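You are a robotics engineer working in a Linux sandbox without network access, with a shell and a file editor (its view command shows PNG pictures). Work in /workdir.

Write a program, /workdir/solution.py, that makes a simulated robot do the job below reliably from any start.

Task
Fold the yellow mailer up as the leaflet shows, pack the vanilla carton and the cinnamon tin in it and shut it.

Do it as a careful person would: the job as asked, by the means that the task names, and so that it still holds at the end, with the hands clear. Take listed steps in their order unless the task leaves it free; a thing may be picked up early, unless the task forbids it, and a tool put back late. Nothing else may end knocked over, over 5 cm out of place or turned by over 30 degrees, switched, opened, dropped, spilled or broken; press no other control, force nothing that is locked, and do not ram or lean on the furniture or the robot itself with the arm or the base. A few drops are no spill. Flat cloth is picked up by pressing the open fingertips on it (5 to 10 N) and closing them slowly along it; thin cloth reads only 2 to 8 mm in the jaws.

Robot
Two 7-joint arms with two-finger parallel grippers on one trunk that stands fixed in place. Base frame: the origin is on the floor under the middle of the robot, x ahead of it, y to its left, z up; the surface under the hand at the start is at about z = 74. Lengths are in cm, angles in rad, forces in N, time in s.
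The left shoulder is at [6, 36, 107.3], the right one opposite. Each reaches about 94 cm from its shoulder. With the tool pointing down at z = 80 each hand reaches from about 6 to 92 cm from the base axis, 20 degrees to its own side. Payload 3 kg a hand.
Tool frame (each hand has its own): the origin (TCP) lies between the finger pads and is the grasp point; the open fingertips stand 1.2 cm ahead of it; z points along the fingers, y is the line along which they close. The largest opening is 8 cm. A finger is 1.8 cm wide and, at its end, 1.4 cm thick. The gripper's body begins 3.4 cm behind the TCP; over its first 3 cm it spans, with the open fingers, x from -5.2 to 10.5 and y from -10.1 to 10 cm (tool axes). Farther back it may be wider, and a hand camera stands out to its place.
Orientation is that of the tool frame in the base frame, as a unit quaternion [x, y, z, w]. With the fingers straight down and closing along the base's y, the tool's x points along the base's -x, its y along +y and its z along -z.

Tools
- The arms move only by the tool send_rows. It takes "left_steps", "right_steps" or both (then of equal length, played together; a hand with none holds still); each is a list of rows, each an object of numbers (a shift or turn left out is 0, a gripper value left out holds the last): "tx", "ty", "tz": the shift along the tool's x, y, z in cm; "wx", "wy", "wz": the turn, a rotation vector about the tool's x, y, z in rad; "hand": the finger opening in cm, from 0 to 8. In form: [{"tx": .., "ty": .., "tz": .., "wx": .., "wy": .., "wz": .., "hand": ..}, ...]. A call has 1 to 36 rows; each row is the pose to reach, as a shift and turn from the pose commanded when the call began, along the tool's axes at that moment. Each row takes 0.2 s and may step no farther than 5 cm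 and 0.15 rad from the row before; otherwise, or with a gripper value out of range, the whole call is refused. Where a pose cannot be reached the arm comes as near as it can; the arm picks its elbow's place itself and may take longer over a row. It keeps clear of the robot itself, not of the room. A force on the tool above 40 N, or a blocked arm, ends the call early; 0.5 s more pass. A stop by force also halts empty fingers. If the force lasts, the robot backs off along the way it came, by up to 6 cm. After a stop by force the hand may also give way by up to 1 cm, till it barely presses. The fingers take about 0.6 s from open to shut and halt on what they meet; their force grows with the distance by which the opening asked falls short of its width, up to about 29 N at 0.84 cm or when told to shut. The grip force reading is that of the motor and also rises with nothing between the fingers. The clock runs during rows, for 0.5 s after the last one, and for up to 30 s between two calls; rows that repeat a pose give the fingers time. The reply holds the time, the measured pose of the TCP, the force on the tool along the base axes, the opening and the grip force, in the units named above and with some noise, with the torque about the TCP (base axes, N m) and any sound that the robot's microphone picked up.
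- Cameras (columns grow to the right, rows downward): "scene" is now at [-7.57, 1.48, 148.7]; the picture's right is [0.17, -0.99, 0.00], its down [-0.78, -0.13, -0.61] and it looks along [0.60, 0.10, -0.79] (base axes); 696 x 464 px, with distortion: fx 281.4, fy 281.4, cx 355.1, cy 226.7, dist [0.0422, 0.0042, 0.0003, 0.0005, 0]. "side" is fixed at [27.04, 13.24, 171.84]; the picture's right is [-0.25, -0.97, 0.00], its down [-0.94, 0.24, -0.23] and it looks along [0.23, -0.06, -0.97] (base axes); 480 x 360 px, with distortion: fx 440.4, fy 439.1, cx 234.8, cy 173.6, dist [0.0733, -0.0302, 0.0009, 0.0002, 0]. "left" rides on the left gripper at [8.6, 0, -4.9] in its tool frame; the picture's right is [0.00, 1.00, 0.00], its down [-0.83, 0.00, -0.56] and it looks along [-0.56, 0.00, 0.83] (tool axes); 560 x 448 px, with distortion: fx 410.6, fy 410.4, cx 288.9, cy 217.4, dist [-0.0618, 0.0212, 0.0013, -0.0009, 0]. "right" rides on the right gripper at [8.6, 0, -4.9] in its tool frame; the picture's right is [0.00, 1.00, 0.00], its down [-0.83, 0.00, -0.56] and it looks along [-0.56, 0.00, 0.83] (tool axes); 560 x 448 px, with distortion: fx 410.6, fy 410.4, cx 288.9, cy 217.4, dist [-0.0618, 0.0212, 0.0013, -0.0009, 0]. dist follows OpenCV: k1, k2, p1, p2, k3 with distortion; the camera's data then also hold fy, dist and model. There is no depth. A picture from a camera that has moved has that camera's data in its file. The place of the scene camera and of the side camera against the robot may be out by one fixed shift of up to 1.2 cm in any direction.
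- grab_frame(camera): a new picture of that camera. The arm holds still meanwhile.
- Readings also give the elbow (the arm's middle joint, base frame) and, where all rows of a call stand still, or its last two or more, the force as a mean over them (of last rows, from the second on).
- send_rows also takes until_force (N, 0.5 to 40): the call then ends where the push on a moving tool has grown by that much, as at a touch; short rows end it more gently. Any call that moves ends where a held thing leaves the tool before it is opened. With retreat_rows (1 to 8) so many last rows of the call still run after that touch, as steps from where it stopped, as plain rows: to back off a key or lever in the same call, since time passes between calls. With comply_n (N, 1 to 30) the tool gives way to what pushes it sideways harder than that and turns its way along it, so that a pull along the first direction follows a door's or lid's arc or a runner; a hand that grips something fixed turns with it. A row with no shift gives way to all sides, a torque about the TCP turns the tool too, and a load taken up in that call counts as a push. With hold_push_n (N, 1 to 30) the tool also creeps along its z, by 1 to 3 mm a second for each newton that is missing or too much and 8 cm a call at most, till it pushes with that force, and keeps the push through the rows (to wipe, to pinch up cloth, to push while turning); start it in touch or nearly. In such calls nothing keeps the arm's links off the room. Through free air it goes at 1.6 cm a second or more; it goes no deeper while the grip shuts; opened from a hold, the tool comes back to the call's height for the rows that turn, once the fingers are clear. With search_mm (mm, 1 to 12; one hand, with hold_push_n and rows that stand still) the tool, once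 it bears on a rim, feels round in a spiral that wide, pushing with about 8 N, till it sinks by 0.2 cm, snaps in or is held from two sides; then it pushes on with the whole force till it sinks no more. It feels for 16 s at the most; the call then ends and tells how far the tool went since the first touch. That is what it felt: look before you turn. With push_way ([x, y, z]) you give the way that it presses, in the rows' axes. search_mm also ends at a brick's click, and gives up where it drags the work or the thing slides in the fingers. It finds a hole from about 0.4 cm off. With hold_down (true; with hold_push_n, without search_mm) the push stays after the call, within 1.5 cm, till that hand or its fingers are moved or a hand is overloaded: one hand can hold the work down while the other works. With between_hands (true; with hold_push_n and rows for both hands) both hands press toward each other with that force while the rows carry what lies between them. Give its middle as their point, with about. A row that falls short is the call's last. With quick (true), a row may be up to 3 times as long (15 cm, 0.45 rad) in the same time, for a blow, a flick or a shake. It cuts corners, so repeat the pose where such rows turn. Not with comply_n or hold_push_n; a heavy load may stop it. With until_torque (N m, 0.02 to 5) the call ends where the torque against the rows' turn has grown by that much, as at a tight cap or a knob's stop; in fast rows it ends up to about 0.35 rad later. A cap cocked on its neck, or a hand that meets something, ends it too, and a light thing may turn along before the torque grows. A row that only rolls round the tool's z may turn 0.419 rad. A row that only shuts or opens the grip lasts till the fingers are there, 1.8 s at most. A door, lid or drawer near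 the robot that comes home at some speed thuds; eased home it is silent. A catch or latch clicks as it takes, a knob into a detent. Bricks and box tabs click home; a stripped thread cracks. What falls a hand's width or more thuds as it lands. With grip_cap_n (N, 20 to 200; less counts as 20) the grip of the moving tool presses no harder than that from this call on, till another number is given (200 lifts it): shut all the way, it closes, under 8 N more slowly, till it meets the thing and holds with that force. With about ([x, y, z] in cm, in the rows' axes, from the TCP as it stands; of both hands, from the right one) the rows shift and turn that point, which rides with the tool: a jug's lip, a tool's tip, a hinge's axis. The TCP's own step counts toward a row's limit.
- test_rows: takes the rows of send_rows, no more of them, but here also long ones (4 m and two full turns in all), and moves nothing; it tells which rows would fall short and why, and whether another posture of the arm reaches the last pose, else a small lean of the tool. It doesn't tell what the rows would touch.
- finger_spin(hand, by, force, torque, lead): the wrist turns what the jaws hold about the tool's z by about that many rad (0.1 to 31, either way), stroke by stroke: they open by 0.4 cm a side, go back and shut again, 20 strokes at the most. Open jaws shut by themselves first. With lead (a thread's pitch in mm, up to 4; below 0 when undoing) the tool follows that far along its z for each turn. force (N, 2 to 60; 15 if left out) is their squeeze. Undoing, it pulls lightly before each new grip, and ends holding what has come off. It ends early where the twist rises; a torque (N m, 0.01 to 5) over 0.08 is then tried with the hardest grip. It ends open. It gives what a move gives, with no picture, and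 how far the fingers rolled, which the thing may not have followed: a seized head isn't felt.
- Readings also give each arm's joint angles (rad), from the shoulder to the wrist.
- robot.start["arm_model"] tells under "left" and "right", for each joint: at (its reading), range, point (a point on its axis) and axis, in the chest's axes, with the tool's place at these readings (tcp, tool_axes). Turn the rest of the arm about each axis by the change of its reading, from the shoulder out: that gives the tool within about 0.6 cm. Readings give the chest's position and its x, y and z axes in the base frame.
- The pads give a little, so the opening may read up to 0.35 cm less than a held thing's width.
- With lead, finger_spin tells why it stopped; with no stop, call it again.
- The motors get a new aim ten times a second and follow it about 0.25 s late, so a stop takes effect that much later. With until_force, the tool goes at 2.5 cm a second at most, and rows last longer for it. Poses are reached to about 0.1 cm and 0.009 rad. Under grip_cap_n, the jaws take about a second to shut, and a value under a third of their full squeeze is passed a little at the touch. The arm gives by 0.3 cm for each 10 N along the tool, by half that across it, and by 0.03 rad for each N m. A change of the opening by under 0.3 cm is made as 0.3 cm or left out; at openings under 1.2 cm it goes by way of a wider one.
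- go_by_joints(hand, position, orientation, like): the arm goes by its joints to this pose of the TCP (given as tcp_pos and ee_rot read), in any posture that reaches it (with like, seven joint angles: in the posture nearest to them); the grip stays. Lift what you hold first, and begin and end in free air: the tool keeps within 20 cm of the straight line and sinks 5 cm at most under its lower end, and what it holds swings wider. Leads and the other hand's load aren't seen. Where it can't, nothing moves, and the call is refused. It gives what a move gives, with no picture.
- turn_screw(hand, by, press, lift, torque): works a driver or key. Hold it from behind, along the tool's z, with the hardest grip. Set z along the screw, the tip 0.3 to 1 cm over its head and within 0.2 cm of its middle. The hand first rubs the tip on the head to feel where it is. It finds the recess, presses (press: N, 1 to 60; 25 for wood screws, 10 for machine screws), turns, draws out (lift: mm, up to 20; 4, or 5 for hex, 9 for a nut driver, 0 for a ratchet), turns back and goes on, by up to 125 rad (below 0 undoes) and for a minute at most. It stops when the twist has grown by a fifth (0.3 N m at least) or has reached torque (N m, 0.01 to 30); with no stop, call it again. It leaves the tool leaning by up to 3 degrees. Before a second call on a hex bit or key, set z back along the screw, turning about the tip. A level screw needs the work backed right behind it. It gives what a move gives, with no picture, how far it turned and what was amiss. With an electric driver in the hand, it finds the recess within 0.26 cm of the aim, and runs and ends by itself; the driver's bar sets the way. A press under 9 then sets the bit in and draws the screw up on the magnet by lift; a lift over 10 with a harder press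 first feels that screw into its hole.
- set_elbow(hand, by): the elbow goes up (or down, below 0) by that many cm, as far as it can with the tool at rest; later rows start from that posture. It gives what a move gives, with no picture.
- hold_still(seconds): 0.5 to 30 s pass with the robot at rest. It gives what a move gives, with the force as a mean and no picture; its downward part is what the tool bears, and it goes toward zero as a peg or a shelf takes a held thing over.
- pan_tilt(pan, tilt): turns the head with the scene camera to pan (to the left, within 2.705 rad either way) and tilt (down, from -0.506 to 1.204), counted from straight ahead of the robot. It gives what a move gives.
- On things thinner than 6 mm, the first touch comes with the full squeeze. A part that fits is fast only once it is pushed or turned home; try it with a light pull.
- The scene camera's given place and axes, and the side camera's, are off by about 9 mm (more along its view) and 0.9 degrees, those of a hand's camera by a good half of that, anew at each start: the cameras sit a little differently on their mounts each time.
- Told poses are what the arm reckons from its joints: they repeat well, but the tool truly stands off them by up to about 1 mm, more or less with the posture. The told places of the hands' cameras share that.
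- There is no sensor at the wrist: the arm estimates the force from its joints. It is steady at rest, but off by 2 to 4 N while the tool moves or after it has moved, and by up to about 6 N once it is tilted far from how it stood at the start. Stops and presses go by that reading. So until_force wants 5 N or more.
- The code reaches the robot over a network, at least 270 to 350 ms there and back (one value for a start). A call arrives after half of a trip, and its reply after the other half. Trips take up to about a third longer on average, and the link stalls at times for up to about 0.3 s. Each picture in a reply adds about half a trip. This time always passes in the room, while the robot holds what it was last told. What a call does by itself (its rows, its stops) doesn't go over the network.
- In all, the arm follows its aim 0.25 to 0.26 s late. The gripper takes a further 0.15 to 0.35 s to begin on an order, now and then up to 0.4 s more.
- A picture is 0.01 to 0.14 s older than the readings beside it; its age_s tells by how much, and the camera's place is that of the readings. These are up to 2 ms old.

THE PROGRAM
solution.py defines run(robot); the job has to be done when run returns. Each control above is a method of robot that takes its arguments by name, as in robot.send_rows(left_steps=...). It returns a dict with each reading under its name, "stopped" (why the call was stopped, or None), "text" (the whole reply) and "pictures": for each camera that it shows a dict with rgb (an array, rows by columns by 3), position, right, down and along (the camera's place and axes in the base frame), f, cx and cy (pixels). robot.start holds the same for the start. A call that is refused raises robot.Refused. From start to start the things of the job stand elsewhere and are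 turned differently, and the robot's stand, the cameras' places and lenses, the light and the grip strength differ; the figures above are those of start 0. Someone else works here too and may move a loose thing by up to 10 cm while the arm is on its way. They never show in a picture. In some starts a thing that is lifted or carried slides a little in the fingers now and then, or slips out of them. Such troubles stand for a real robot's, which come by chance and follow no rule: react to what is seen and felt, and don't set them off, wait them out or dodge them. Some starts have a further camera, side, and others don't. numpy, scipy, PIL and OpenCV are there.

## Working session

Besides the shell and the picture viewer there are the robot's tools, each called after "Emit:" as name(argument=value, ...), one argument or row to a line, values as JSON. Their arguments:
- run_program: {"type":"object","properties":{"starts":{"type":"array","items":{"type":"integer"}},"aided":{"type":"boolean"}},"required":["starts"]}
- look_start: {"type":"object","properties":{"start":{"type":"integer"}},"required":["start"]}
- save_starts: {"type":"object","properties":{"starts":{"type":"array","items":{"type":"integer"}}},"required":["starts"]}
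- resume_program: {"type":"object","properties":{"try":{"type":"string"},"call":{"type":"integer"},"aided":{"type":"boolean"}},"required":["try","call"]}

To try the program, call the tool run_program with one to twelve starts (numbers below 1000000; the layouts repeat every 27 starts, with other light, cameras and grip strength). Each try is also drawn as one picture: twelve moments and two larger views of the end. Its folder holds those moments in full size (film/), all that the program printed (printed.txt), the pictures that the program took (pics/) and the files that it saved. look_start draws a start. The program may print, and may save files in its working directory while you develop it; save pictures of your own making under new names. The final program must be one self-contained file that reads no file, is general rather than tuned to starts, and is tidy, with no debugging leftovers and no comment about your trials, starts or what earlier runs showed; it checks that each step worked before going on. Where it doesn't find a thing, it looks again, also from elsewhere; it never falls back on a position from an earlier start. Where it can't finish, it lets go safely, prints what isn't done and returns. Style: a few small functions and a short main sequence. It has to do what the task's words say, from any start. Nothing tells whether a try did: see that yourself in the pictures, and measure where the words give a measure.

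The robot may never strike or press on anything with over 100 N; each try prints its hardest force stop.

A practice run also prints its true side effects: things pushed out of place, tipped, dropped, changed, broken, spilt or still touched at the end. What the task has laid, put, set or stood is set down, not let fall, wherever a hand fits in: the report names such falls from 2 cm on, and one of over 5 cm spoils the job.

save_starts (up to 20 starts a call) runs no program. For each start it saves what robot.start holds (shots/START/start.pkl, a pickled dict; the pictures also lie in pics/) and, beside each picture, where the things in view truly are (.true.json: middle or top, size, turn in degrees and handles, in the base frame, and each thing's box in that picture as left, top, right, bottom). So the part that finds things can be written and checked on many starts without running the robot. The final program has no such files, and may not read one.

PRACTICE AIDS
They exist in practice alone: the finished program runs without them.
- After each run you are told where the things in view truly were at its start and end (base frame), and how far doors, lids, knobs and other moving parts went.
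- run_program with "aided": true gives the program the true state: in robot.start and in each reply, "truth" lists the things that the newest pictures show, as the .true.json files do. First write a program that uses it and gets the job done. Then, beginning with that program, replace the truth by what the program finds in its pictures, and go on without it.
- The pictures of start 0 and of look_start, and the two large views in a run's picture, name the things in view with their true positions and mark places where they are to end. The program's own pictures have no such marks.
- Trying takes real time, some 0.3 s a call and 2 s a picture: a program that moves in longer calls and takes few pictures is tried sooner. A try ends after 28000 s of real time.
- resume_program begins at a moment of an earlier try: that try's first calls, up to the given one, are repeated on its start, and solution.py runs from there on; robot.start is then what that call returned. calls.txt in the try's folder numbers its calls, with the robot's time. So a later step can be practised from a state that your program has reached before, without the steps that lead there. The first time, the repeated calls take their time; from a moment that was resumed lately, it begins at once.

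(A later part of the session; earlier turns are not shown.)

```bash
cd /workdir && cat dev/mk.sh && wc -l dev/*.py && cat dev/base.py
```

```text
cd /workdir; for f in base see fold prep main dbg; do cat dev/$f.py; printf '\n\n'; done > solution.py; [ -n "$1" ] && cat $1 >> solution.py; python3 -m py_compile solution.py
   187 dev/base.py
    39 dev/dbg.py
     7 dev/dry.py
    11 dev/e1.py
     5 dev/ed.py
   263 dev/fold.py
  1038 dev/good_051.py
     9 dev/k1.py
    27 dev/k2.py
    17 dev/k3.py
    19 dev/k4.py
    22 dev/k5.py
    44 dev/kd.py
    24 dev/kin.py
    28 dev/lib0.py
    71 dev/lib1.py
    15 dev/loc.py
   154 dev/main.py
   264 dev/prep.py
    11 dev/room.py
   261 dev/see.py
   181 dev/sim.py
    40 dev/sw.py
    21 dev/t1.py
     5 dev/t2.py
    14 dev/t3.py
     8 dev/t4.py
    29 dev/t5.py
    12 dev/v1.py
     9 dev/v2.py
    12 dev/v3.py
    11 dev/v4.py
    23 dev/v5.py
    11 dev/v6.py
    28 dev/viz.py
    15 dev/vt.py
    20 dev/x1.py
    21 dev/x2.py
  2976 total
import re
from collections import namedtuple
from itertools import product, takewhile

import cv2
import numpy as np
from scipy.ndimage import minimum_filter1d
from scipy.optimize import least_squares
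from scipy.spatial.transform import Rotation as Rot

LEFT, RIGHT = -1, 1
NAME = {LEFT: "left", RIGHT: "right"}
TIP = 1.2
REST_POSTURE = [-1.42, 0.7, 1.48, 2.15, -0.8, 1.08, 0.47]
EDGE_POSTURE = [-0.9, 1.05, 1.85, 2.4, -1.05, 1.28, 0.05]


def sin(degrees):
    return np.sin(np.radians(degrees))


def cos(degrees):
    return np.cos(np.radians(degrees))


def unit(v):
    return np.asarray(v, float) / np.linalg.norm(v)


def turn(axis, degrees):
    return Rot.from_rotvec(unit(axis) * np.radians(degrees)).as_matrix()


def sweep(a, b, step=5.0):
    """Evenly spaced values after a, up to and including b."""
    return np.linspace(a, b, int(np.ceil(abs(b - a) / step)) + 1)[1:]


def wrap(degrees):
    return (degrees + 180) % 360 - 180


class GiveUp(Exception):
    """The job cannot go on."""


def require(condition, what):
    if not condition:
        raise GiveUp(what)


class Frame:
    """A place and a set of axes in the base frame."""

    def __init__(self, origin, axes):
        self.origin, self.axes = np.asarray(origin, float), axes

    @classmethod
    def flat(cls, x, y, z, yaw):
        return cls((x, y, z), turn((0, 0, 1), yaw))

    @property
    def yaw(self):
        return np.degrees(np.arctan2(self.axes[1, 0], self.axes[0, 0]))

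    def out(self, points):
        return np.asarray(points, float) @ self.axes.T + self.origin

    def into(self, points):
        return (np.asarray(points, float) - self.origin) @ self.axes

    def near(self, other, distance, degrees):
        return np.linalg.norm(self.origin - other.origin) < distance and abs(wrap(self.yaw - other.yaw)) < degrees

    def shifted(self, shift):
        return Frame(self.out(shift), self.axes)

    def turned(self, point, axis, degrees):
        spin = turn(axis, degrees)
        return Frame(self.out(point - spin @ point), self.axes @ spin)

    def pose(self, side, tip, along=(0, 0, -1), camera=(1, 0, 0), grip=None):
        """Tool pose from the fingertips' place, the fingers' way and the camera's side, mirrored for LEFT."""
        mirror = np.array([side, 1, 1])
        z = unit(mirror * along)
        x = unit(mirror * camera - z * (z @ (mirror * camera)))
        return self.out(mirror * tip - TIP * z), self.axes @ np.stack([x, np.cross(z, x), z], 1), grip


def rest_pose(side, camera=(0, -1, 0)):
    return Frame.flat(0, 0, 0, -90).pose(side, (40, 60, 96), camera=camera)


class Arms:
    """Moves the hands through lists of poses and keeps track of what they were last told."""

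    def __init__(self, robot):
        self.robot, self.reply, self.clicks = robot, robot.start, 0
        self.level = {side: np.zeros(3) for side in NAME}
        self.aim = {side: self.pose(side) for side in NAME}

    def read(self, side, what):
        return np.array(self.reply[f"{NAME[side]}_{what}"], float)

    def pose(self, side):
        return self.read(side, "tcp_pos") - self.level[side], Rot.from_quat(self.read(side, "ee_rot")).as_matrix()

    def _dense(self, side, poses, step):
        (p0, r0), rows = self.aim[side], []
        for p, r, grip in poses:
            spin = Rot.from_matrix(r0.T @ r).as_rotvec()
            n = int(max(1, np.ceil(max(np.linalg.norm(p - p0) / step, np.linalg.norm(spin) / 0.14) - 1e-6)))
            rows += [(p0 + (p - p0) * i / n, r0 @ Rot.from_rotvec(spin * i / n).as_matrix(), grip)
                     for i in range(1, n + 1)]
            p0, r0 = p, r
        return rows

    def _row(self, side, p, r, grip):
        p0, r0 = self.aim[side]
        values = [*(r0.T @ (p - p0)), *Rot.from_matrix(r0.T @ r).as_rotvec()]
        row = dict(zip(("tx", "ty", "tz", "wx", "wy", "wz"), map(float, values)))
        return row if grip is None else dict(row, hand=float(grip))

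    def _send(self, ways, options):
        steps = {NAME[side] + "_steps": [self._row(side, *row) for row in rows] for side, rows in ways.items()}
        self.reply = self.robot.send_rows(**steps, **options)
        self.clicks += self.reply["text"].count("click")
        if self.reply["stopped"] or "out of reach" in self.reply["text"]: print('  !', self.reply['t'], [self.reply[h + '_joint angles'] for h in NAME.values()] if 'body' in self.reply['text'] else '', [l[:150] for l in self.reply['text'].split('\n') if 'stopped' in l or 'reach' in l])  # DEV
        [print('  ~', self.reply['t'], l[:150]) for l in self.reply['text'].split('\n') if re.search('click|sound|thud|crack|heard', l)]  # DEV
        if self.reply["stopped"] or "out of reach" in self.reply["text"]:
            self.aim = {side: self.pose(side) for side in NAME}
        else:
            self.aim.update({side: rows[-1][:2] for side, rows in ways.items()})
        return re.search(r"stopped in row (\d+)(.*)", self.reply["text"])

    def move(self, ways, step=3.0, patience=4, **options):
        """Plays the poses of one or both hands, going on after a chance stop; tells whether until_force ended them."""
        ways = {side: self._dense(side, poses, step) for side, poses in ways.items()}
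        count = max(map(len, ways.values()))
        ways = {side: rows + rows[-1:] * (count - len(rows)) for side, rows in ways.items()}
        for first in range(0, count, 36):
            idle = {side: [(*self.aim[side], None)] for side in NAME if side not in ways}
            stop = self._send({side: rows[first:first + 36] for side, rows in ways.items()}, options)
            if stop and "as was asked" in stop[2]:
                return True
            if stop:
                harmless = "left the tool" in stop[2]
                patience -= 1 if harmless else 3
                require(patience >= 0, "a hand is blocked")
                rest = {side: rows[first + max(int(stop[1]) - 2, 0):] for side, rows in ways.items()}
                return self.move(rest | idle, 4.9 if harmless else 1.0, patience, **options)
        return False

    def shift(self, side, by, step=3.0, **options):
        p, r = self.aim[side]
        return self.move({side: [(p + by, r, None)]}, step, **options)

    def grip(self, side, opening, **options):
        self.move({side: [(*self.aim[side], opening)] * 3}, **options)
        return float(self.read(side, "gripper_width"))

    def pinches(self, side):
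        """Whether the jaws are shut on one layer of card."""
        return 0.15 < self.read(side, "gripper_width") < 0.42

    def touch(self, side, height):
        """Presses the fingertips lightly on a surface of known height below them, to learn the arm's error in z."""
        p, r = self.aim[side]
        self.move({side: [(np.r_[p[:2], height + TIP + 0.3], r, 0)]}, step=4)
        self.shift(side, (0, 0, -0.52), step=0.06)
        error = self.pose(side)[0][2] - TIP - height
        print('touch', side, round(error, 2))  # DEV
        if abs(error) < 0.16:
            self.level[side] += (0, 0, error)
            self.aim[side] = self.aim[side][0] - (0, 0, error), r
        self.move({side: [(p, r, None)]}, step=4)

    def swing(self, side, pose, posture):
        """Goes through free air to a pose, with the arm as near to this posture as it can be."""
        self.reply = self.robot.go_by_joints(hand=NAME[side], position=(pose[0] + self.level[side]).tolist(), like=posture,
                                             orientation=Rot.from_matrix(pose[1]).as_quat().tolist())
        self.aim[side] = pose[:2]

    def rest(self, *sides):
        self.move({side: [rest_pose(side)] for side in sides}, step=4.5)
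        for side in sides:
            self.swing(side, rest_pose(side), REST_POSTURE)
```

```bash
cd /workdir && cat dev/fold.py
```

```text
HALF_DEPTH, HALF_WIDTH, HEIGHT, MID = 5.4, 8.83, 5.9, 0.14
EAR_X, WING_X, LID_LENGTH = 8.49, 7.69, 10.46
FINGER, GRIP_HEIGHT = 1.4, 0.75
HOLD_X, HOLD_R, HOLD_LEAN = 6.0, 3.3, 20.0


def wall_pose(box, side, angle=90.0, floor=0.0, r=HOLD_R, grip=None, x=HOLD_X, lean=0):
    """Pinch of the front wall, standing at `angle` to the table while the floor is raised about its back crease."""
    out = np.array([0, -cos(angle), sin(angle)])
    crease = np.array([x, HALF_DEPTH - 2 * HALF_DEPTH * cos(floor), MID + 2 * HALF_DEPTH * sin(floor)])
    return box.pose(side, crease + r * out, -cos(lean) * out - (sin(lean), 0, 0), (1, 0, 0), grip)


def pin_pose(box, y, z):
    return box.pose(RIGHT, (10.2, y, z), camera=(0, 1, 0), grip=8)


def pin(arms, box, y, depth):
    """The right hand's open fingertips hold the blank down, the harder the deeper they are sent."""
    arms.move({RIGHT: [pin_pose(box, y, 9), pin_pose(box, y, 0.7)]})
    arms.move({RIGHT: [pin_pose(box, y, CARD - depth)]}, step=0.12)


def take_front_wall(arms, eyes, box):
    """The lower finger lifts the front wall, which overhangs the table, until the jaws can shut on it."""
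    pitch = 60
    along, across = np.array([0, cos(pitch), -sin(pitch)]), np.array([0, sin(pitch), cos(pitch)])

    def lifting(angle, depth, gap, opening):
        rim = np.array([HOLD_X, -HALF_DEPTH - HEIGHT * cos(angle), MID + HEIGHT * sin(angle)])
        return box.pose(LEFT, rim + depth * along + (opening / 2 - gap) * across, along, (1, 0, 0), opening)
    above = wall_pose(box.shifted((0, 0, 20)), LEFT)
    arms.swing(LEFT, above, EDGE_POSTURE)
    arms.move({RIGHT: [rest_pose(RIGHT, (1, 0, 0)), pin_pose(box, -2, 16)], LEFT: [lifting(0, -10, 0.7, 8)]})
    pin(arms, box, -2, 0.75); DBG('pinned', box)
    if still_there(eyes, box):
        arms.move({LEFT: [lifting(0, 0, 0.7, 8), lifting(0, 2.8, 0.5, 8)]}, step=1.5); DBG('under')
        arms.move({LEFT: [lifting(a, 2.3, np.interp(a, (0, 40), (-0.1, 0.1)), 8 - a / 10) for a in sweep(0, pitch, 4)]}); DBG('near', box)
        arms.move({LEFT: [lifting(pitch, HEIGHT - HOLD_R, 0.1, 2), wall_pose(box, LEFT, pitch, grip=0)]})
        arms.grip(LEFT, 0); DBG('shut', box)
    if arms.pinches(LEFT):
        arms.move({RIGHT: [pin_pose(box, -2, 9)]})
        pin(arms, box, 24, 0.4)
        arms.move({LEFT: [wall_pose(box, LEFT, a) for a in sweep(pitch, 90)]}); DBG('up', box)
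        return True
    arms.grip(LEFT, 8)
    arms.move({LEFT: [lifting(pitch, -5, 4, 8), above]}, step=1.5)
    arms.move({RIGHT: [pin_pose(box, -2, 16), rest_pose(RIGHT, (1, 0, 0))]})
    arms.rest(LEFT, RIGHT)
    return False


def roll_back_wall(arms, box, place, most=152):
    def way(floors):
        return [wall_pose(box, LEFT, np.interp(f, (0, 60, 110, 150), (90, 100, 112, 128)), f) for f in floors]
    arms.move({LEFT: way(sweep(0, 100))}); DBG('100')
    arms.move({LEFT: way(sweep(100, most))}); DBG('most')
    arms.move({LEFT: way(sweep(most, 90))}); DBG('90')
    arms.move({RIGHT: [pin_pose(box, 24, 6), box.pose(RIGHT, (33, 22, 20), camera=(1, 1, 0)), rest_pose(RIGHT, (1, -1, 0))]})
    arms.rest(RIGHT)
    arms.move({LEFT: [wall_pose(box.shifted((0, 0, 2)), LEFT, 100, 90), wall_pose(place.shifted((0, 0, 3)), LEFT, 45, 55)]}); DBG('air')
    arms.move({LEFT: [wall_pose(place, LEFT, np.interp(f, (0, 45), (80, 45)), f) for f in sweep(50, 0)] +
                     [wall_pose(place, LEFT, a) for a in sweep(80, 90)]}); DBG('down', place)
    require(arms.pinches(LEFT), "the mailer slipped while its back wall was folded")


def fold_ear(arms, box, side, back):
    """Sweeps an ear round its crease with a finger from the side, until it lies almost flat on its wall."""
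    pitch, way = 19, -1 if back else 1
    opening = 0 if back else 6

    def finger(u, v, z=4.0):
        middle = v + 1.4 if back else v - opening / 2
        return box.pose(side, (EAR_X + u, way * (middle - HALF_DEPTH), z), (-cos(pitch), 0, -sin(pitch)), (0, 0, 1), opening)
    behind, end = (-5.6, -0.6) if back else (-3.0, 1.1)
    arms.move({side: [finger(9, behind, 9), finger(7, behind), finger(3.2, behind)]}); DBG('ear0')
    arms.move({side: [finger(3.0, -2), finger(1.5, 1.3 if back else 2)]}, step=1); DBG('ear1')
    arms.move({side: [finger(-3.0, 1.3 if back else 2), finger(-3.2, end)]}, step=1); DBG('ear2')
    arms.move({side: [finger(-3.0, 1.5), finger(2, 1.5), finger(7, 1.5)]}, step=1); DBG('ear3')


def side_pose(box, side, y=-8.0, z=14.0, grip=6):
    return box.pose(side, (24, y, z), (-cos(25), 0, -sin(25)), (0, 0, 1), grip)


def hand_over(arms, box, side, hold):
    """The hand of this side takes the front wall, and the other lets go."""
    over = dict(hold, r=9)
    arms.move({side: [wall_pose(box.shifted((10 * side, -3, 8)), side, grip=3, **over),
                      wall_pose(box, side, **over), wall_pose(box, side, **hold)]}, step=2)
    arms.grip(side, 0); DBG('both')
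    require(arms.pinches(side), "the front wall could not be handed over")
    arms.grip(-side, 3)
    p, r = arms.aim[-side]
    arms.move({-side: [(p + (0, 0, 6), r, None), (p + box.axes @ (-10 * side, -3, 14), r, None)]})
    arms.rest(-side); DBG('handed', box)


def tip_outer_wall(arms, box, side, hold, most=55):
    """Rolls the box onto this side's outer wall and back, which leaves that wall raised."""
    crease = np.array([side * HALF_WIDTH, 0, MID])
    way = lambda angles: [wall_pose(box.turned(crease, (0, side, 0), a), -side, **hold) for a in angles]
    arms.move({-side: way(sweep(0, most))}); DBG('tipped')
    arms.move({-side: way(sweep(most, 0))}); DBG('back', box)
    require(arms.pinches(-side), "the mailer slipped while it was tipped")


def raise_outer_wall(arms, box, side):
    """Closed fingers go under the tipped side wall and push it up, which leaves it standing at a slant."""
    def finger(r, angle, pitch=35):
        tip = (HALF_WIDTH + r * cos(angle), -1, 0.5 + r * sin(angle))
        return box.pose(side, tip, (-cos(pitch), 0, -sin(pitch)), (0, 0, 1), 0)
    way = [finger(np.interp(a, (5, 40, 65, 85), (11, 9.5, 8, 5)), a, np.interp(a, (65, 85), (35, 20))) for a in sweep(0, 85)]
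    arms.move({side: [side_pose(box, side, -1, grip=0), finger(16, 12), finger(14.5, 4)]}, step=2)
    arms.move({side: way}); DBG('raised')
    arms.move({side: [finger(9, 35, 20), finger(16, 25), side_pose(box, side, -1, 16, 0)]}); DBG('slant')


def roll_inner_wall(arms, box, side):
    """One finger keeps the outer wall upright while the other rolls the inner wall over and down.

    The palm then presses on the wall's top, and the jaws nudge its two tabs along the floor until they click home."""
    clicks = arms.clicks

    def clamp(x, z, tilt, opening, y=-0.6):
        middle = (x - opening / 2 * cos(tilt), y, z + opening / 2 * sin(tilt))
        return box.pose(side, middle, (-sin(tilt), 0, -cos(tilt)), (0, -1, 0), opening)
    arms.move({side: [clamp(28, 14, 50, 0), clamp(24, 6, 50, 0), clamp(19, 5.5, 50, 0)]}); DBG('behind')
    arms.move({side: [clamp(14.5, 5.0, 52, 6), clamp(9.2, 5.0, 52, 6)]}, step=1); DBG('45')
    arms.move({side: [clamp(9.1, 4.8, t, np.interp(t, (20, 52), (4.5, 6))) for t in sweep(52, 20)]}); DBG('90')
    arms.move({side: [clamp(9.1, 2.6, 0, 4.3)]}, step=1); DBG('135')
    arms.move({side: [clamp(9.35, 2.9, -10, 4.3)] + [clamp(9.35, 2.7, -10, w) for w in sweep(4.3, 1.8, 0.3)] +
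                     [clamp(9.2, 2.6, -5, 1.5), clamp(9.2, 2.4, 0, 1.5)]}); DBG('170')
    arms.move({side: [clamp(9.2, 1.05, 0, 1.5)] * 2}, step=0.15); DBG('pressed')
    for squeeze in (0.8, 0.6, 0.4, 0.8, 0):
        if arms.clicks < clicks + 2:
            arms.grip(side, squeeze); DBG('squeezed')
            arms.grip(side, 1.5); DBG('loose')
    arms.grip(side, 3)
    arms.move({side: [clamp(10, 9, 0, 3), clamp(20, 16, 0, 3)]})
    arms.rest(side); DBG('out', box)
    require(arms.clicks >= clicks + 2, f"the tabs of the {NAME[side]} wall did not click into their slots")


def fold_ears(arms, box, side, front=True, back=True, angle=90):
    arms.move({side: [side_pose(box, side)]})
    if front:
        fold_ear(arms, box.shifted((0, -4 * cos(angle), 0)), side, False)
    if back:
        fold_ear(arms, box, side, True)
    arms.move({side: [side_pose(box, side, 0)]})
    arms.rest(side)


def trap_back_wall(arms, box, side, hold, angle=93.3, slack=0.2):
    """This side's hand pushes the back wall upright, and the holder's body comes down on the far back ear."""
    finger = lambda x, y, z=4.7: box.pose(side, (x, y + 5.4, z), (-cos(19), 0, -sin(19)), (0, 0, 1), 8)
    arms.move({side: [side_pose(box, side, 8, grip=8), finger(18, 10, 9), finger(12, 10), finger(7.3, 10)]}); DBG('behind')
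    arms.move({side: [finger(7.3, HALF_DEPTH + MID + slack)]}, step=0.7); DBG('pushed')
    arms.move({-side: [wall_pose(box.shifted((0, 0, np.interp(a, (90, angle), (0, -0.4)))), -side, **dict(hold, angle=a))
                       for a in sweep(hold["angle"], angle, 1)]}); DBG('trapped')
    arms.move({side: [finger(7.3, 8), finger(14, 8), finger(20, 8, 10), side_pose(box, side, 0, 16)]}); DBG('left')


def crease_wing(arms, box, side):
    """A finger sweeps the lid's wing round, and the jaws press it flat on the lid."""
    def finger(u, v, opening=7.0):
        return box.pose(side, (WING_X + u, HALF_DEPTH - v + opening / 2, 11.5), (-cos(10), 0, -sin(10)), (0, 0, 1), opening)
    arms.move({side: [side_pose(box, side, 8, 16), finger(8, -3.2), finger(3.6, -3.2)]}); DBG('wing0')
    arms.move({side: [finger(3.4, -2), finger(1.5, 2), finger(-3.0, 2.2), finger(-3.2, 2.0, 2.3)]}, step=1); DBG('wing2')
    arms.move({side: [finger(-3.2, w - 0.2, w) for w in sweep(2.3, 0.6, 0.3)] + [finger(-3.2, 0.1, 0)] * 4}); DBG('wing3')
    folded = 0.5 < arms.read(side, "gripper_width") < 1.1
    arms.move({side: [finger(-3.2, 2.2, 3.2)] * 3 + [finger(2, 2.2, 3.2), finger(8, 2.2, 3.2)]}, step=1); DBG('wing4')
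    arms.rest(side)
    require(folded, f"the lid's {NAME[side]} wing was not folded")


def take_hold(arms, box, side, hold):
    near, over = box.shifted((0, -2.8, 0)), dict(hold, r=7)
    arms.move({side: [wall_pose(box.shifted(way), side, grip=8, **over) for way in ((18 * side, 0, 10), (8 * side, -5.6, 6), (0, -5.6, 1))] +
                     [wall_pose(near, side, **over), wall_pose(near, side, **hold)]}, step=2)
    arms.move({side: [wall_pose(box, side, **hold)]}, step=1); DBG('around', box)
    arms.grip(side, 1.3)
    arms.grip(side, 0); DBG('taken', box)
    require(arms.pinches(side), "the front wall could not be gripped")


def let_go(arms, box, side):
    arms.grip(side, 2); DBG('open')
    arms.grip(side, 8); DBG('wide', box)
    p, r = arms.aim[side]
    arms.move({side: [(p + box.axes @ (0, -2.8, 0), r, 8), (p + box.axes @ (0, -2.8, 0) - 4 * r[:, 2], r, 8)]}, step=0.7); DBG('up', box)
    p, r = arms.aim[side]
    arms.move({side: [(p + box.axes @ way, r, None) for way in ((0, -2.8, 1), (8 * side, -2.8, 6), (18 * side, 3, 10))]})
    arms.rest(side)


def lid_point(lid, tuck=0.0, along=0.0, out=MID):
    """A point beyond the tuck's crease, with the lid leaning forward and the tuck folded by these angles."""
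    way = lambda angle: np.array([0, -sin(angle), cos(angle)])
    return np.array([0, HALF_DEPTH, MID + HEIGHT]) + LID_LENGTH * way(lid) + along * way(lid + tuck) + out * way(lid + tuck - 90)


def astride(box, side, front, tilt, opening, x=0.0):
    """Jaws across the lid, given by the inner edge of the front fingertip."""
    middle = np.array(front) + (x, opening / 2 * cos(tilt), opening / 2 * sin(tilt))
    return box.pose(side, middle, (0, sin(tilt), -cos(tilt)), (1, 0, 0), opening)


def on_tuck(box, side, lid, tuck, r, tilt, opening, x=0.0):
    """The front fingertip lies against the outside of the tuck flap, r from its crease."""
    middle = lid_point(lid, tuck, r, MID + FINGER / 2 * abs(cos(lid + tuck - tilt)))
    return astride(box, side, middle + FINGER / 2 * np.array([0, cos(tilt), sin(tilt)]), tilt, opening, x)


def crease_tuck(arms, box, side):
    """A finger sweeps the tuck flap forward while the lid leans on the other hand."""
    finger = lambda lid, tuck, r: on_tuck(box, side, lid, tuck, r, -25, 6, 3)
    over = astride(box, side, (0, 8, 28), -10, 4, 16)
    arms.move({side: [over, finger(-8, 0, 9), finger(-8, 0, 2.8)]}); DBG('tuck0')
    arms.move({side: [finger(a, 0, 2.8) for a in sweep(-8, 10, 3)] + [finger(10 + t / 25, t, 2.8 + t / 70) for t in sweep(0, 70, 7)]}); DBG('tuck2')
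    arms.move({side: [finger(t / 7, t, 3.8) for t in sweep(70, 20, 12)] + [finger(0, 0, 9), over]}); DBG('tuck3')
    arms.rest(side)


def press_pose(box, side, lift):
    """Both fingertips on top of a side wall, clear of the lid's way."""
    return box.pose(side, (8.1, -1, 7.12 + lift), (-cos(10), 0, -sin(10)), (0, 0, 1), 6)


def press(arms, box, side):
    arms.move({side: [side_pose(box, side, 0), press_pose(box.shifted((3 * side, 0, 0)), side, 1.5), press_pose(box, side, 0.4)]})
    arms.move({side: [press_pose(box, side, -0.7)]}, step=0.1); DBG('press')


def insert_tuck(arms, box, side, folded=114.0):
    """One finger holds the tuck folded while the other brings the lid down, until the tuck is behind the front wall."""
    def finger(tuck, r=3.7):
        return on_tuck(box, side, np.interp(tuck, (40, folded), (0, 15)), tuck, r, -20, 4.2)

    def clamp(lid):
        front, back = lid_point(lid, folded, 3.5), lid_point(lid, 0, -np.interp(lid, (15, 55), (3.7, 5.0)))
        _, y, z = back - front
        return astride(box, side, front, np.degrees(np.arctan2(z, y)), np.hypot(y, z))
    arms.move({side: [astride(box, side, (0, 6, 28), -10, 4.5, 16), finger(10, 9), finger(20)]}); DBG('shut0')
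    arms.move({side: [finger(t) for t in sweep(20, folded, 6)]}); DBG('shut1')
    arms.move({side: [clamp(a) for a in sweep(15, 40, 3)]}); DBG('shut2')
    arms.move({side: [clamp(a) for a in sweep(40, 56, 3)]}); DBG('shut3')
    arms.move({side: [clamp(a) for a in sweep(56, 67, 2)]}); DBG('shut4')
    arms.move({side: [lid_push(box, side, 67, w) for w in sweep(5.2, 7.5, 0.3)]}); DBG('shut5')


def lid_push(box, side, lid, opening=7.5):
    back = lid_point(lid, 0, -5.0)
    return astride(box, side, back - opening * np.array([0, cos(16), sin(16)]), 16, opening)


def shut_lid(arms, box, side):
    press(arms, box, -side)
    insert_tuck(arms, box, side)
    arms.move({-side: [press_pose(box, -side, 1), side_pose(box, -side, 0)]}, step=1.5); DBG('off')
    arms.move({side: [lid_push(box, side, a) for a in sweep(67, 91, 2)]}); DBG('shut6')
    arms.shift(side, (0, 0, 8)); DBG('shut7')
```

```bash
cd /workdir && cat dev/main.py && cat dev/dbg.py && cat dev/x2.py && cat dev/x1.py
```

```text
def find_box(eyes, near):
    for _ in range(3):
        view = eyes.look()
        box, share = match_box(view, near)
        print('   box', box.into(near.origin)[:2].round(2), round(box.yaw - near.yaw, 1), 'share %.2f cover %.2f %.2f' % (share, floor_cover(view, box, -1), floor_cover(view, box, 1))); DBG('found', box)  # DEV
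        if share > 0.55:
            return box
    raise GiveUp("the folded mailer was lost from sight")


def lies_in(eyes, box, item):
    return floor_cover(eyes.look(), box, item.side) > 0.15


def draw_away(arms, box, item, place):
    """The closed fingertips draw an item out sideways, till the hand has room to grip it beside the box."""
    x, y, _ = box.into(place.origin)
    poses = [item_pose(box.shifted((across, y + 0.5, ITEM_HEIGHT - GRIP_HEIGHT)), lift, 0, 10 * item.side)
             for across, lift in ((26 * item.side, 12), (x, 6), (x, 0.5), (x, -0.2), (25.5 * item.side, -0.2))]
    arms.move({item.side: poses[:3]})
    arms.move({item.side: poses[3:4]}, step=0.1)
    arms.move({item.side: poses[4:]}, step=1)
    release(arms, item)


def put_in(arms, box, item, frame):
    """Carries the held item low to the box and over its side wall, and sets it down inside, or else where it was."""
    side, tilt = item.side, -6 * item.side
    spot, beside = box.shifted((3.1 * side, 0.2, CARD)), box.shifted((24 * side, 0.2, 0))
    way = [item_pose(frame, 2), item_pose(Frame(frame.origin, box.axes), 2), item_pose(beside, 2),
           item_pose(beside, 7), item_pose(spot, 6.7)]
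    arms.move({side: way})
    if holds(arms, item):
        arms.move({side: [item_pose(spot, 3, tilt=tilt), item_pose(spot, 0.45, tilt=tilt)]}, step=0.5, until_force=10); DBG('lowered')
    if holds(arms, item) and arms.pose(side)[0][2] < item_pose(spot, 1.3)[0][2]:
        arms.grip(side, arms.read(side, "gripper_width") + 1, grip_cap_n=200)
        arms.move({side: [item_pose(spot, 3, tilt=tilt), item_pose(spot, 8), item_pose(beside, 14)]})
        arms.rest(side); DBG('packed')
        return
    arms.move({side: way[::-1] if holds(arms, item) else [item_pose(spot, 8), item_pose(beside, 8)]})
    if holds(arms, item):
        arms.move({side: [item_pose(frame, 0.05)]}, step=0.4, until_force=8)
    release(arms, item)


def pack(arms, eyes, table, box, item):
    """Looks, grips and puts the item in until it is seen on the box's floor; returns where the box stands."""
    for _ in range(7):
        box = find_box(eyes, box)
        if lies_in(eyes, box, item):
            return box
        place = find_item(arms, eyes, table, item, box)
        frame, lean, plain = choose_grip(table, item, place)
        x, y, _ = box.into(place.origin)
        if np.hypot(max(abs(x) - 12.7, 0), max(abs(y) - 6, 0)) < 11:
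            draw_away(arms, box, item, place)
        elif not plain:
            stow(arms, eyes, table, item, [box], box)
        elif pick(arms, item, frame):
            put_in(arms, box, item, frame)
        else:
            release(arms, item)
    raise GiveUp(f"the {item.name} could not be packed")


def carry(arms, side, hold, place):
    arms.move({side: [wall_pose(place, side, **hold)]}, step=1.5)


def work_place(table, room=0):
    """A place for the box at which the table is clear for this far to its right."""
    y = max(-2, table.right + room)
    return Frame.flat(min(max(table.front + 11, 50), depth(table, 20) - 24.5), y, TABLE_Z, min(y - 88, -85))


def fold_tray(arms, eyes, table):
    middle, box, last = (work_place(table, room) for room in (0, 43, 39))
    for _ in range(3):
        blank = bring_to_edge(arms, eyes, table)
        if take_front_wall(arms, eyes, blank):
            break
    require(arms.pinches(LEFT), "the front wall could not be lifted")
    roll_back_wall(arms, blank, box, 143)
    fold_ears(arms, box, RIGHT); DBG('ears', box)
    carry(arms, LEFT, {}, middle)
    tip_outer_wall(arms, middle, RIGHT, {})
    hold = dict(lean=20)
    hand_over(arms, middle, RIGHT, hold)
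    arms.move({RIGHT: [wall_pose(middle, RIGHT, a, **hold) for a in sweep(90, 60)]})
    fold_ears(arms, middle, LEFT, front=False)
    arms.move({RIGHT: [wall_pose(middle, RIGHT, a, **hold) for a in sweep(60, 85)]}); DBG('ear', middle)
    hold = dict(angle=85, x=7.4, r=1.4, lean=8)
    hand_over(arms, middle, LEFT, hold)
    carry(arms, LEFT, hold, box)
    trap_back_wall(arms, box, RIGHT, hold)
    raise_outer_wall(arms, box, RIGHT)
    roll_inner_wall(arms, box, RIGHT)
    arms.move({LEFT: [wall_pose(box, LEFT, **dict(hold, angle=90))]}, step=0.2)
    carry(arms, LEFT, dict(hold, angle=90), middle)
    hold = dict(lean=20, x=5.5)
    hand_over(arms, middle, RIGHT, hold)
    fold_ears(arms, middle, LEFT, back=False)
    tip_outer_wall(arms, middle, LEFT, hold)
    raise_outer_wall(arms, middle, LEFT)
    roll_inner_wall(arms, middle, LEFT)
    carry(arms, RIGHT, hold, last)
    let_go(arms, last, RIGHT); DBG('tray', last); SHOT('tray', 'scene')
    return last


def shut(arms, eyes, box, place):
    """Creases the lid's wings and tuck flap while the other hand holds the box in its place, and shuts the lid."""
    SHOT('packed', 'scene')  # DEV
    for side, hold in ((RIGHT, dict(x=5.5, lean=20, r=3)), (LEFT, dict(x=4, lean=-12, r=3))):
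        take_hold(arms, box, side, hold)
        carry(arms, side, hold, place)
        crease_wing(arms, place, -side)
        if side == RIGHT:
            crease_tuck(arms, place, LEFT)
        let_go(arms, place, side); SHOT('wing%d' % side, 'scene')
        box = find_box(eyes, place)
    shut_lid(arms, box, LEFT)
    arms.rest(LEFT, RIGHT); DBG('end'); SHOT('end', 'scene')
    view = eyes.look()
    print('   lid', round(refine(view, match_box(view, box)[0], *BOX_EDGES, LID_HINGE)[1], 2))  # DEV
    require(refine(view, match_box(view, box)[0], *BOX_EDGES, LID_HINGE)[1] > 0.75, "the lid is not seen to be shut")


def stand_clear(arms):
    """Opens both hands and lifts them off the work."""
    for side in NAME:
        arms.grip(side, 8, grip_cap_n=200)
        p, r = arms.aim[side]
        if p[2] < TABLE_Z + 21:
            arms.move({side: [(p - 6 * r[:, 2], r, None), (p - 6 * r[:, 2] + (0, 0, 12), r, None)]}, 1.0, until_force=15)


def run(robot):
    arms, eyes = Arms(robot), Eyes(robot)
    global ARMS, CAMS; ARMS = arms; CAMS = list(robot.start['pictures'])  # DEV
    left_to_do = ["fold the mailer", "pack the vanilla carton", "pack the cinnamon tin", "shut the mailer"]
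    try:
        arms.rest(LEFT, RIGHT)
        table = survey(arms, eyes); SAVE('table', table); SAVE('errors', eyes.errors); SAVE('level', arms.level)
        box = place = fold_tray(arms, eyes, table)
        left_to_do.pop(0)
        for item in (CARTON, TIN):
            box = pack(arms, eyes, table, box, item)
            left_to_do.pop(0)
        shut(arms, eyes, box, place)
        print("Done: the mailer is folded, packed and shut.")
    except (GiveUp, robot.Refused) as reason:
        print(f"Not done: {', '.join(left_to_do)} ({reason}).")
        stand_clear(arms)
import pickle
ARMS=None; POS={}; LAST={}; LOG=open('log.txt','w'); NCALL=[0]
SKIP=set('tuck0 tuck3 shut2 shut3 shut5 shut7 135 under 100 90 air ear0 ear1 ear3 behind slant wing0 wing2 shut0 open 45 caged tipped both left ear2 wing4 wide around off wings ear'.split())
def print(*a):
    t=' '.join(map(str,a)); LOG.write(t+'\n'); LOG.flush()
    if t.startswith(('Not done','Done')): __import__('builtins').print(t)
def SAVE(name,x): pickle.dump(x.__dict__ if hasattr(x,'__dict__') else x,open(name+'.pkl','wb'))
def DBG(tag,want=None):
    q=ARMS.reply
    if tag in SKIP or 'truth' not in ARMS.robot.start: return
    r=ARMS.robot.grab_frame(camera='side' if 'side' in CAMS else 'scene'); T=r['truth']; T=T if isinstance(T,list) else T['things']
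    m=[t for t in T if t['name']=='yellow mailer']; a={''.join(w[0] for w in t['name'].split()[2:]):t['now'] for t in T if 'now' in t and 'mailer' in t['name']}
    a={k:v for k,v in sorted(a.items()) if abs(v-LAST.get(k,0))>(0.6 if k in ('bw','fw','rwt','lwt') and v>65 else 3)}; LAST.update(a); ch=' '.join(f'{k}={v if k in ("bw","fw") else round(v)}' for k,v in a.items())
    f=lambda h:'%s %s'%(','.join('%d'%round(v) for v in q[h+'_contact_force']),q[h+'_gripper_width'])
    if m and want is not None: p='err %.2f %.2f yaw %.1f'%(*want.into(m[0]['centre'])[:2],wrap(m[0]['yaw']-want.yaw))
    else: p='%.1f %.1f %.1f y%.0f t%.0f'%(*m[0]['centre'],m[0]['yaw'],m[0]['tilt']) if m else ''
    it=''
    for t in T:
        if t['name'] not in ('yellow mailer',) and 'centre' in t and 'now' not in t:
            c=np.array(t['centre'])
            if t['name'] in POS and np.linalg.norm(c-POS[t['name']])>0.8: it+=' [%s %.1f %.1f %.1f y%.0f t%.0f]'%(t['name'][:7],*c,t['yaw'],t.get('tilt',0))
            if t['name'] not in POS or np.linalg.norm(c-POS[t['name']])>0.8: POS[t['name']]=c
    print('%.0f'%q['t'],tag,p,ch,'L',f('left'),'R',f('right'),it)
def SHOT(name,cam):
    if 'truth' not in ARMS.robot.start: return
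    r=ARMS.robot.grab_frame(camera=cam); p=r['pictures'][cam]; p['truth']=r.get('truth'); pickle.dump(p,open(name+'.pkl','wb'))
def ANG(tag,*keys):
    a={}
    for cam in CAMS_ORDER():
        T=ARMS.robot.grab_frame(camera=cam)['truth']; T=T if isinstance(T,list) else T['things']
        a.update({''.join(w[0] for w in t['name'].split()[2:]):t['now'] for t in T if 'now' in t and 'mailer' in t['name']})
        if all(k in a for k in keys): break
    f=lambda h:'%s %s'%(','.join('%d'%round(v) for v in ARMS.read(h,'contact_force')),ARMS.read(h,'gripper_width'))
    print(tag,*[f'{k}={a.get(k)}' for k in keys],'L',f(LEFT),'R',f(RIGHT))
def CAMS_ORDER(): return [c for c in ('side','scene') if c in CAMS or c=='scene']
def BEGIN(robot,side=True):
    global ARMS,CAMS; ARMS=Arms(robot); CAMS=['side']*side; robot.start.setdefault('truth',[]); return ARMS,Eyes(robot)
def TABLE(run):
    t=Table.__new__(Table); t.__dict__.update(pickle.load(open(f'/workdir/runs/{run}/table.pkl','rb'))); return t
def run(robot):
    arms,eyes=BEGIN(robot); R='052_start55'; table=TABLE(R); eyes.errors=pickle.load(open(f'/workdir/runs/{R}/errors.pkl','rb'))
    middle, box, last = (work_place(table, room) for room in (0, 43, 39)); side=RIGHT
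    arms.level={LEFT:np.array([0,0,.08]),RIGHT:np.array([0,0,-.04])}
    hold=dict(angle=85, x=7.4, r=1.4, lean=8)
    arms.aim={LEFT:wall_pose(box.shifted((0,0,-.4)),LEFT,angle=93.3,x=7.4,r=1.4,lean=8)[:2],RIGHT:box.pose(side,(19,-.6,5.5),(-sin(50),0,-cos(50)),(0,-1,0))[:2]}
    try:
        roll_inner_wall(arms, box, RIGHT)
        arms.move({LEFT: [wall_pose(box, LEFT, **dict(hold, angle=90))]}, step=0.2)
        carry(arms, LEFT, dict(hold, angle=90), middle)
        hold = dict(lean=20, x=5.5)
        hand_over(arms, middle, RIGHT, hold)
        fold_ears(arms, middle, LEFT, back=False)
        tip_outer_wall(arms, middle, LEFT, hold)
        raise_outer_wall(arms, middle, LEFT)
        roll_inner_wall(arms, middle, LEFT)
        carry(arms, RIGHT, hold, last)
        let_go(arms, last, RIGHT); DBG('tray', last); box=last
        for item in (CARTON, TIN): box = pack(arms, eyes, table, box, item)
        shut(arms, eyes, box, last)
    except GiveUp as r: print('Not done',r); stand_clear(arms)
def run(robot):
    arms,eyes=BEGIN(robot); table=TABLE('052_start55'); box=work_place(table,43); side=RIGHT
    arms.level={LEFT:np.array([0,0,.08]),RIGHT:np.array([0,0,-.04])}
    def clamp(x, z, tilt, opening, y=-0.6):
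        middle = (x - opening / 2 * cos(tilt), y, z + opening / 2 * sin(tilt))
        return box.pose(side, middle, (-sin(tilt), 0, -cos(tilt)), (0, -1, 0), opening)
    arms.aim={LEFT:wall_pose(box.shifted((0,0,-.4)),LEFT,angle=93.3,x=7.4,r=1.4,lean=8)[:2],RIGHT:clamp(19,5.5,50,0)[:2]}
    A=lambda t:ANG(t,'row','rwt','riw','bw','fw')
    arms.move({side: [clamp(14.5, 5.0, 52, 6), clamp(9.2, 5.0, 52, 6)]}, step=1)
    arms.move({side: [clamp(9.1, 4.8, t, np.interp(t, (20, 52), (4.5, 6))) for t in sweep(52, 20)]})
    arms.move({side: [clamp(9.1, 2.6, 0, 4.3)]}, step=1); A('135')
    arms.move({side: [clamp(9.35, 2.9, -10, 4.3)] + [clamp(9.35, 2.7, -10, w) for w in sweep(4.3, 1.8, 0.3)] + [clamp(9.2, 2.6, -5, 1.5), clamp(9.2, 2.4, 0, 1.5)]}); A('170')
    arms.move({side: [clamp(9.2, 1.3, 0, 1.5)] * 2}, step=0.15); A('pressed')
    arms.grip(side,0.8); A('squeezed')
    arms.grip(side,1.5); A('loose')
    arms.move({side: [clamp(9.2, 1.0, 0, 1.5)] * 2}, step=0.15); A('pressed')
    if not arms.clicks:
        arms.grip(side,0.6); A('squeezed')
        arms.grip(side,1.5); A('loose')
    __import__('builtins').print(open('log.txt').read())
```

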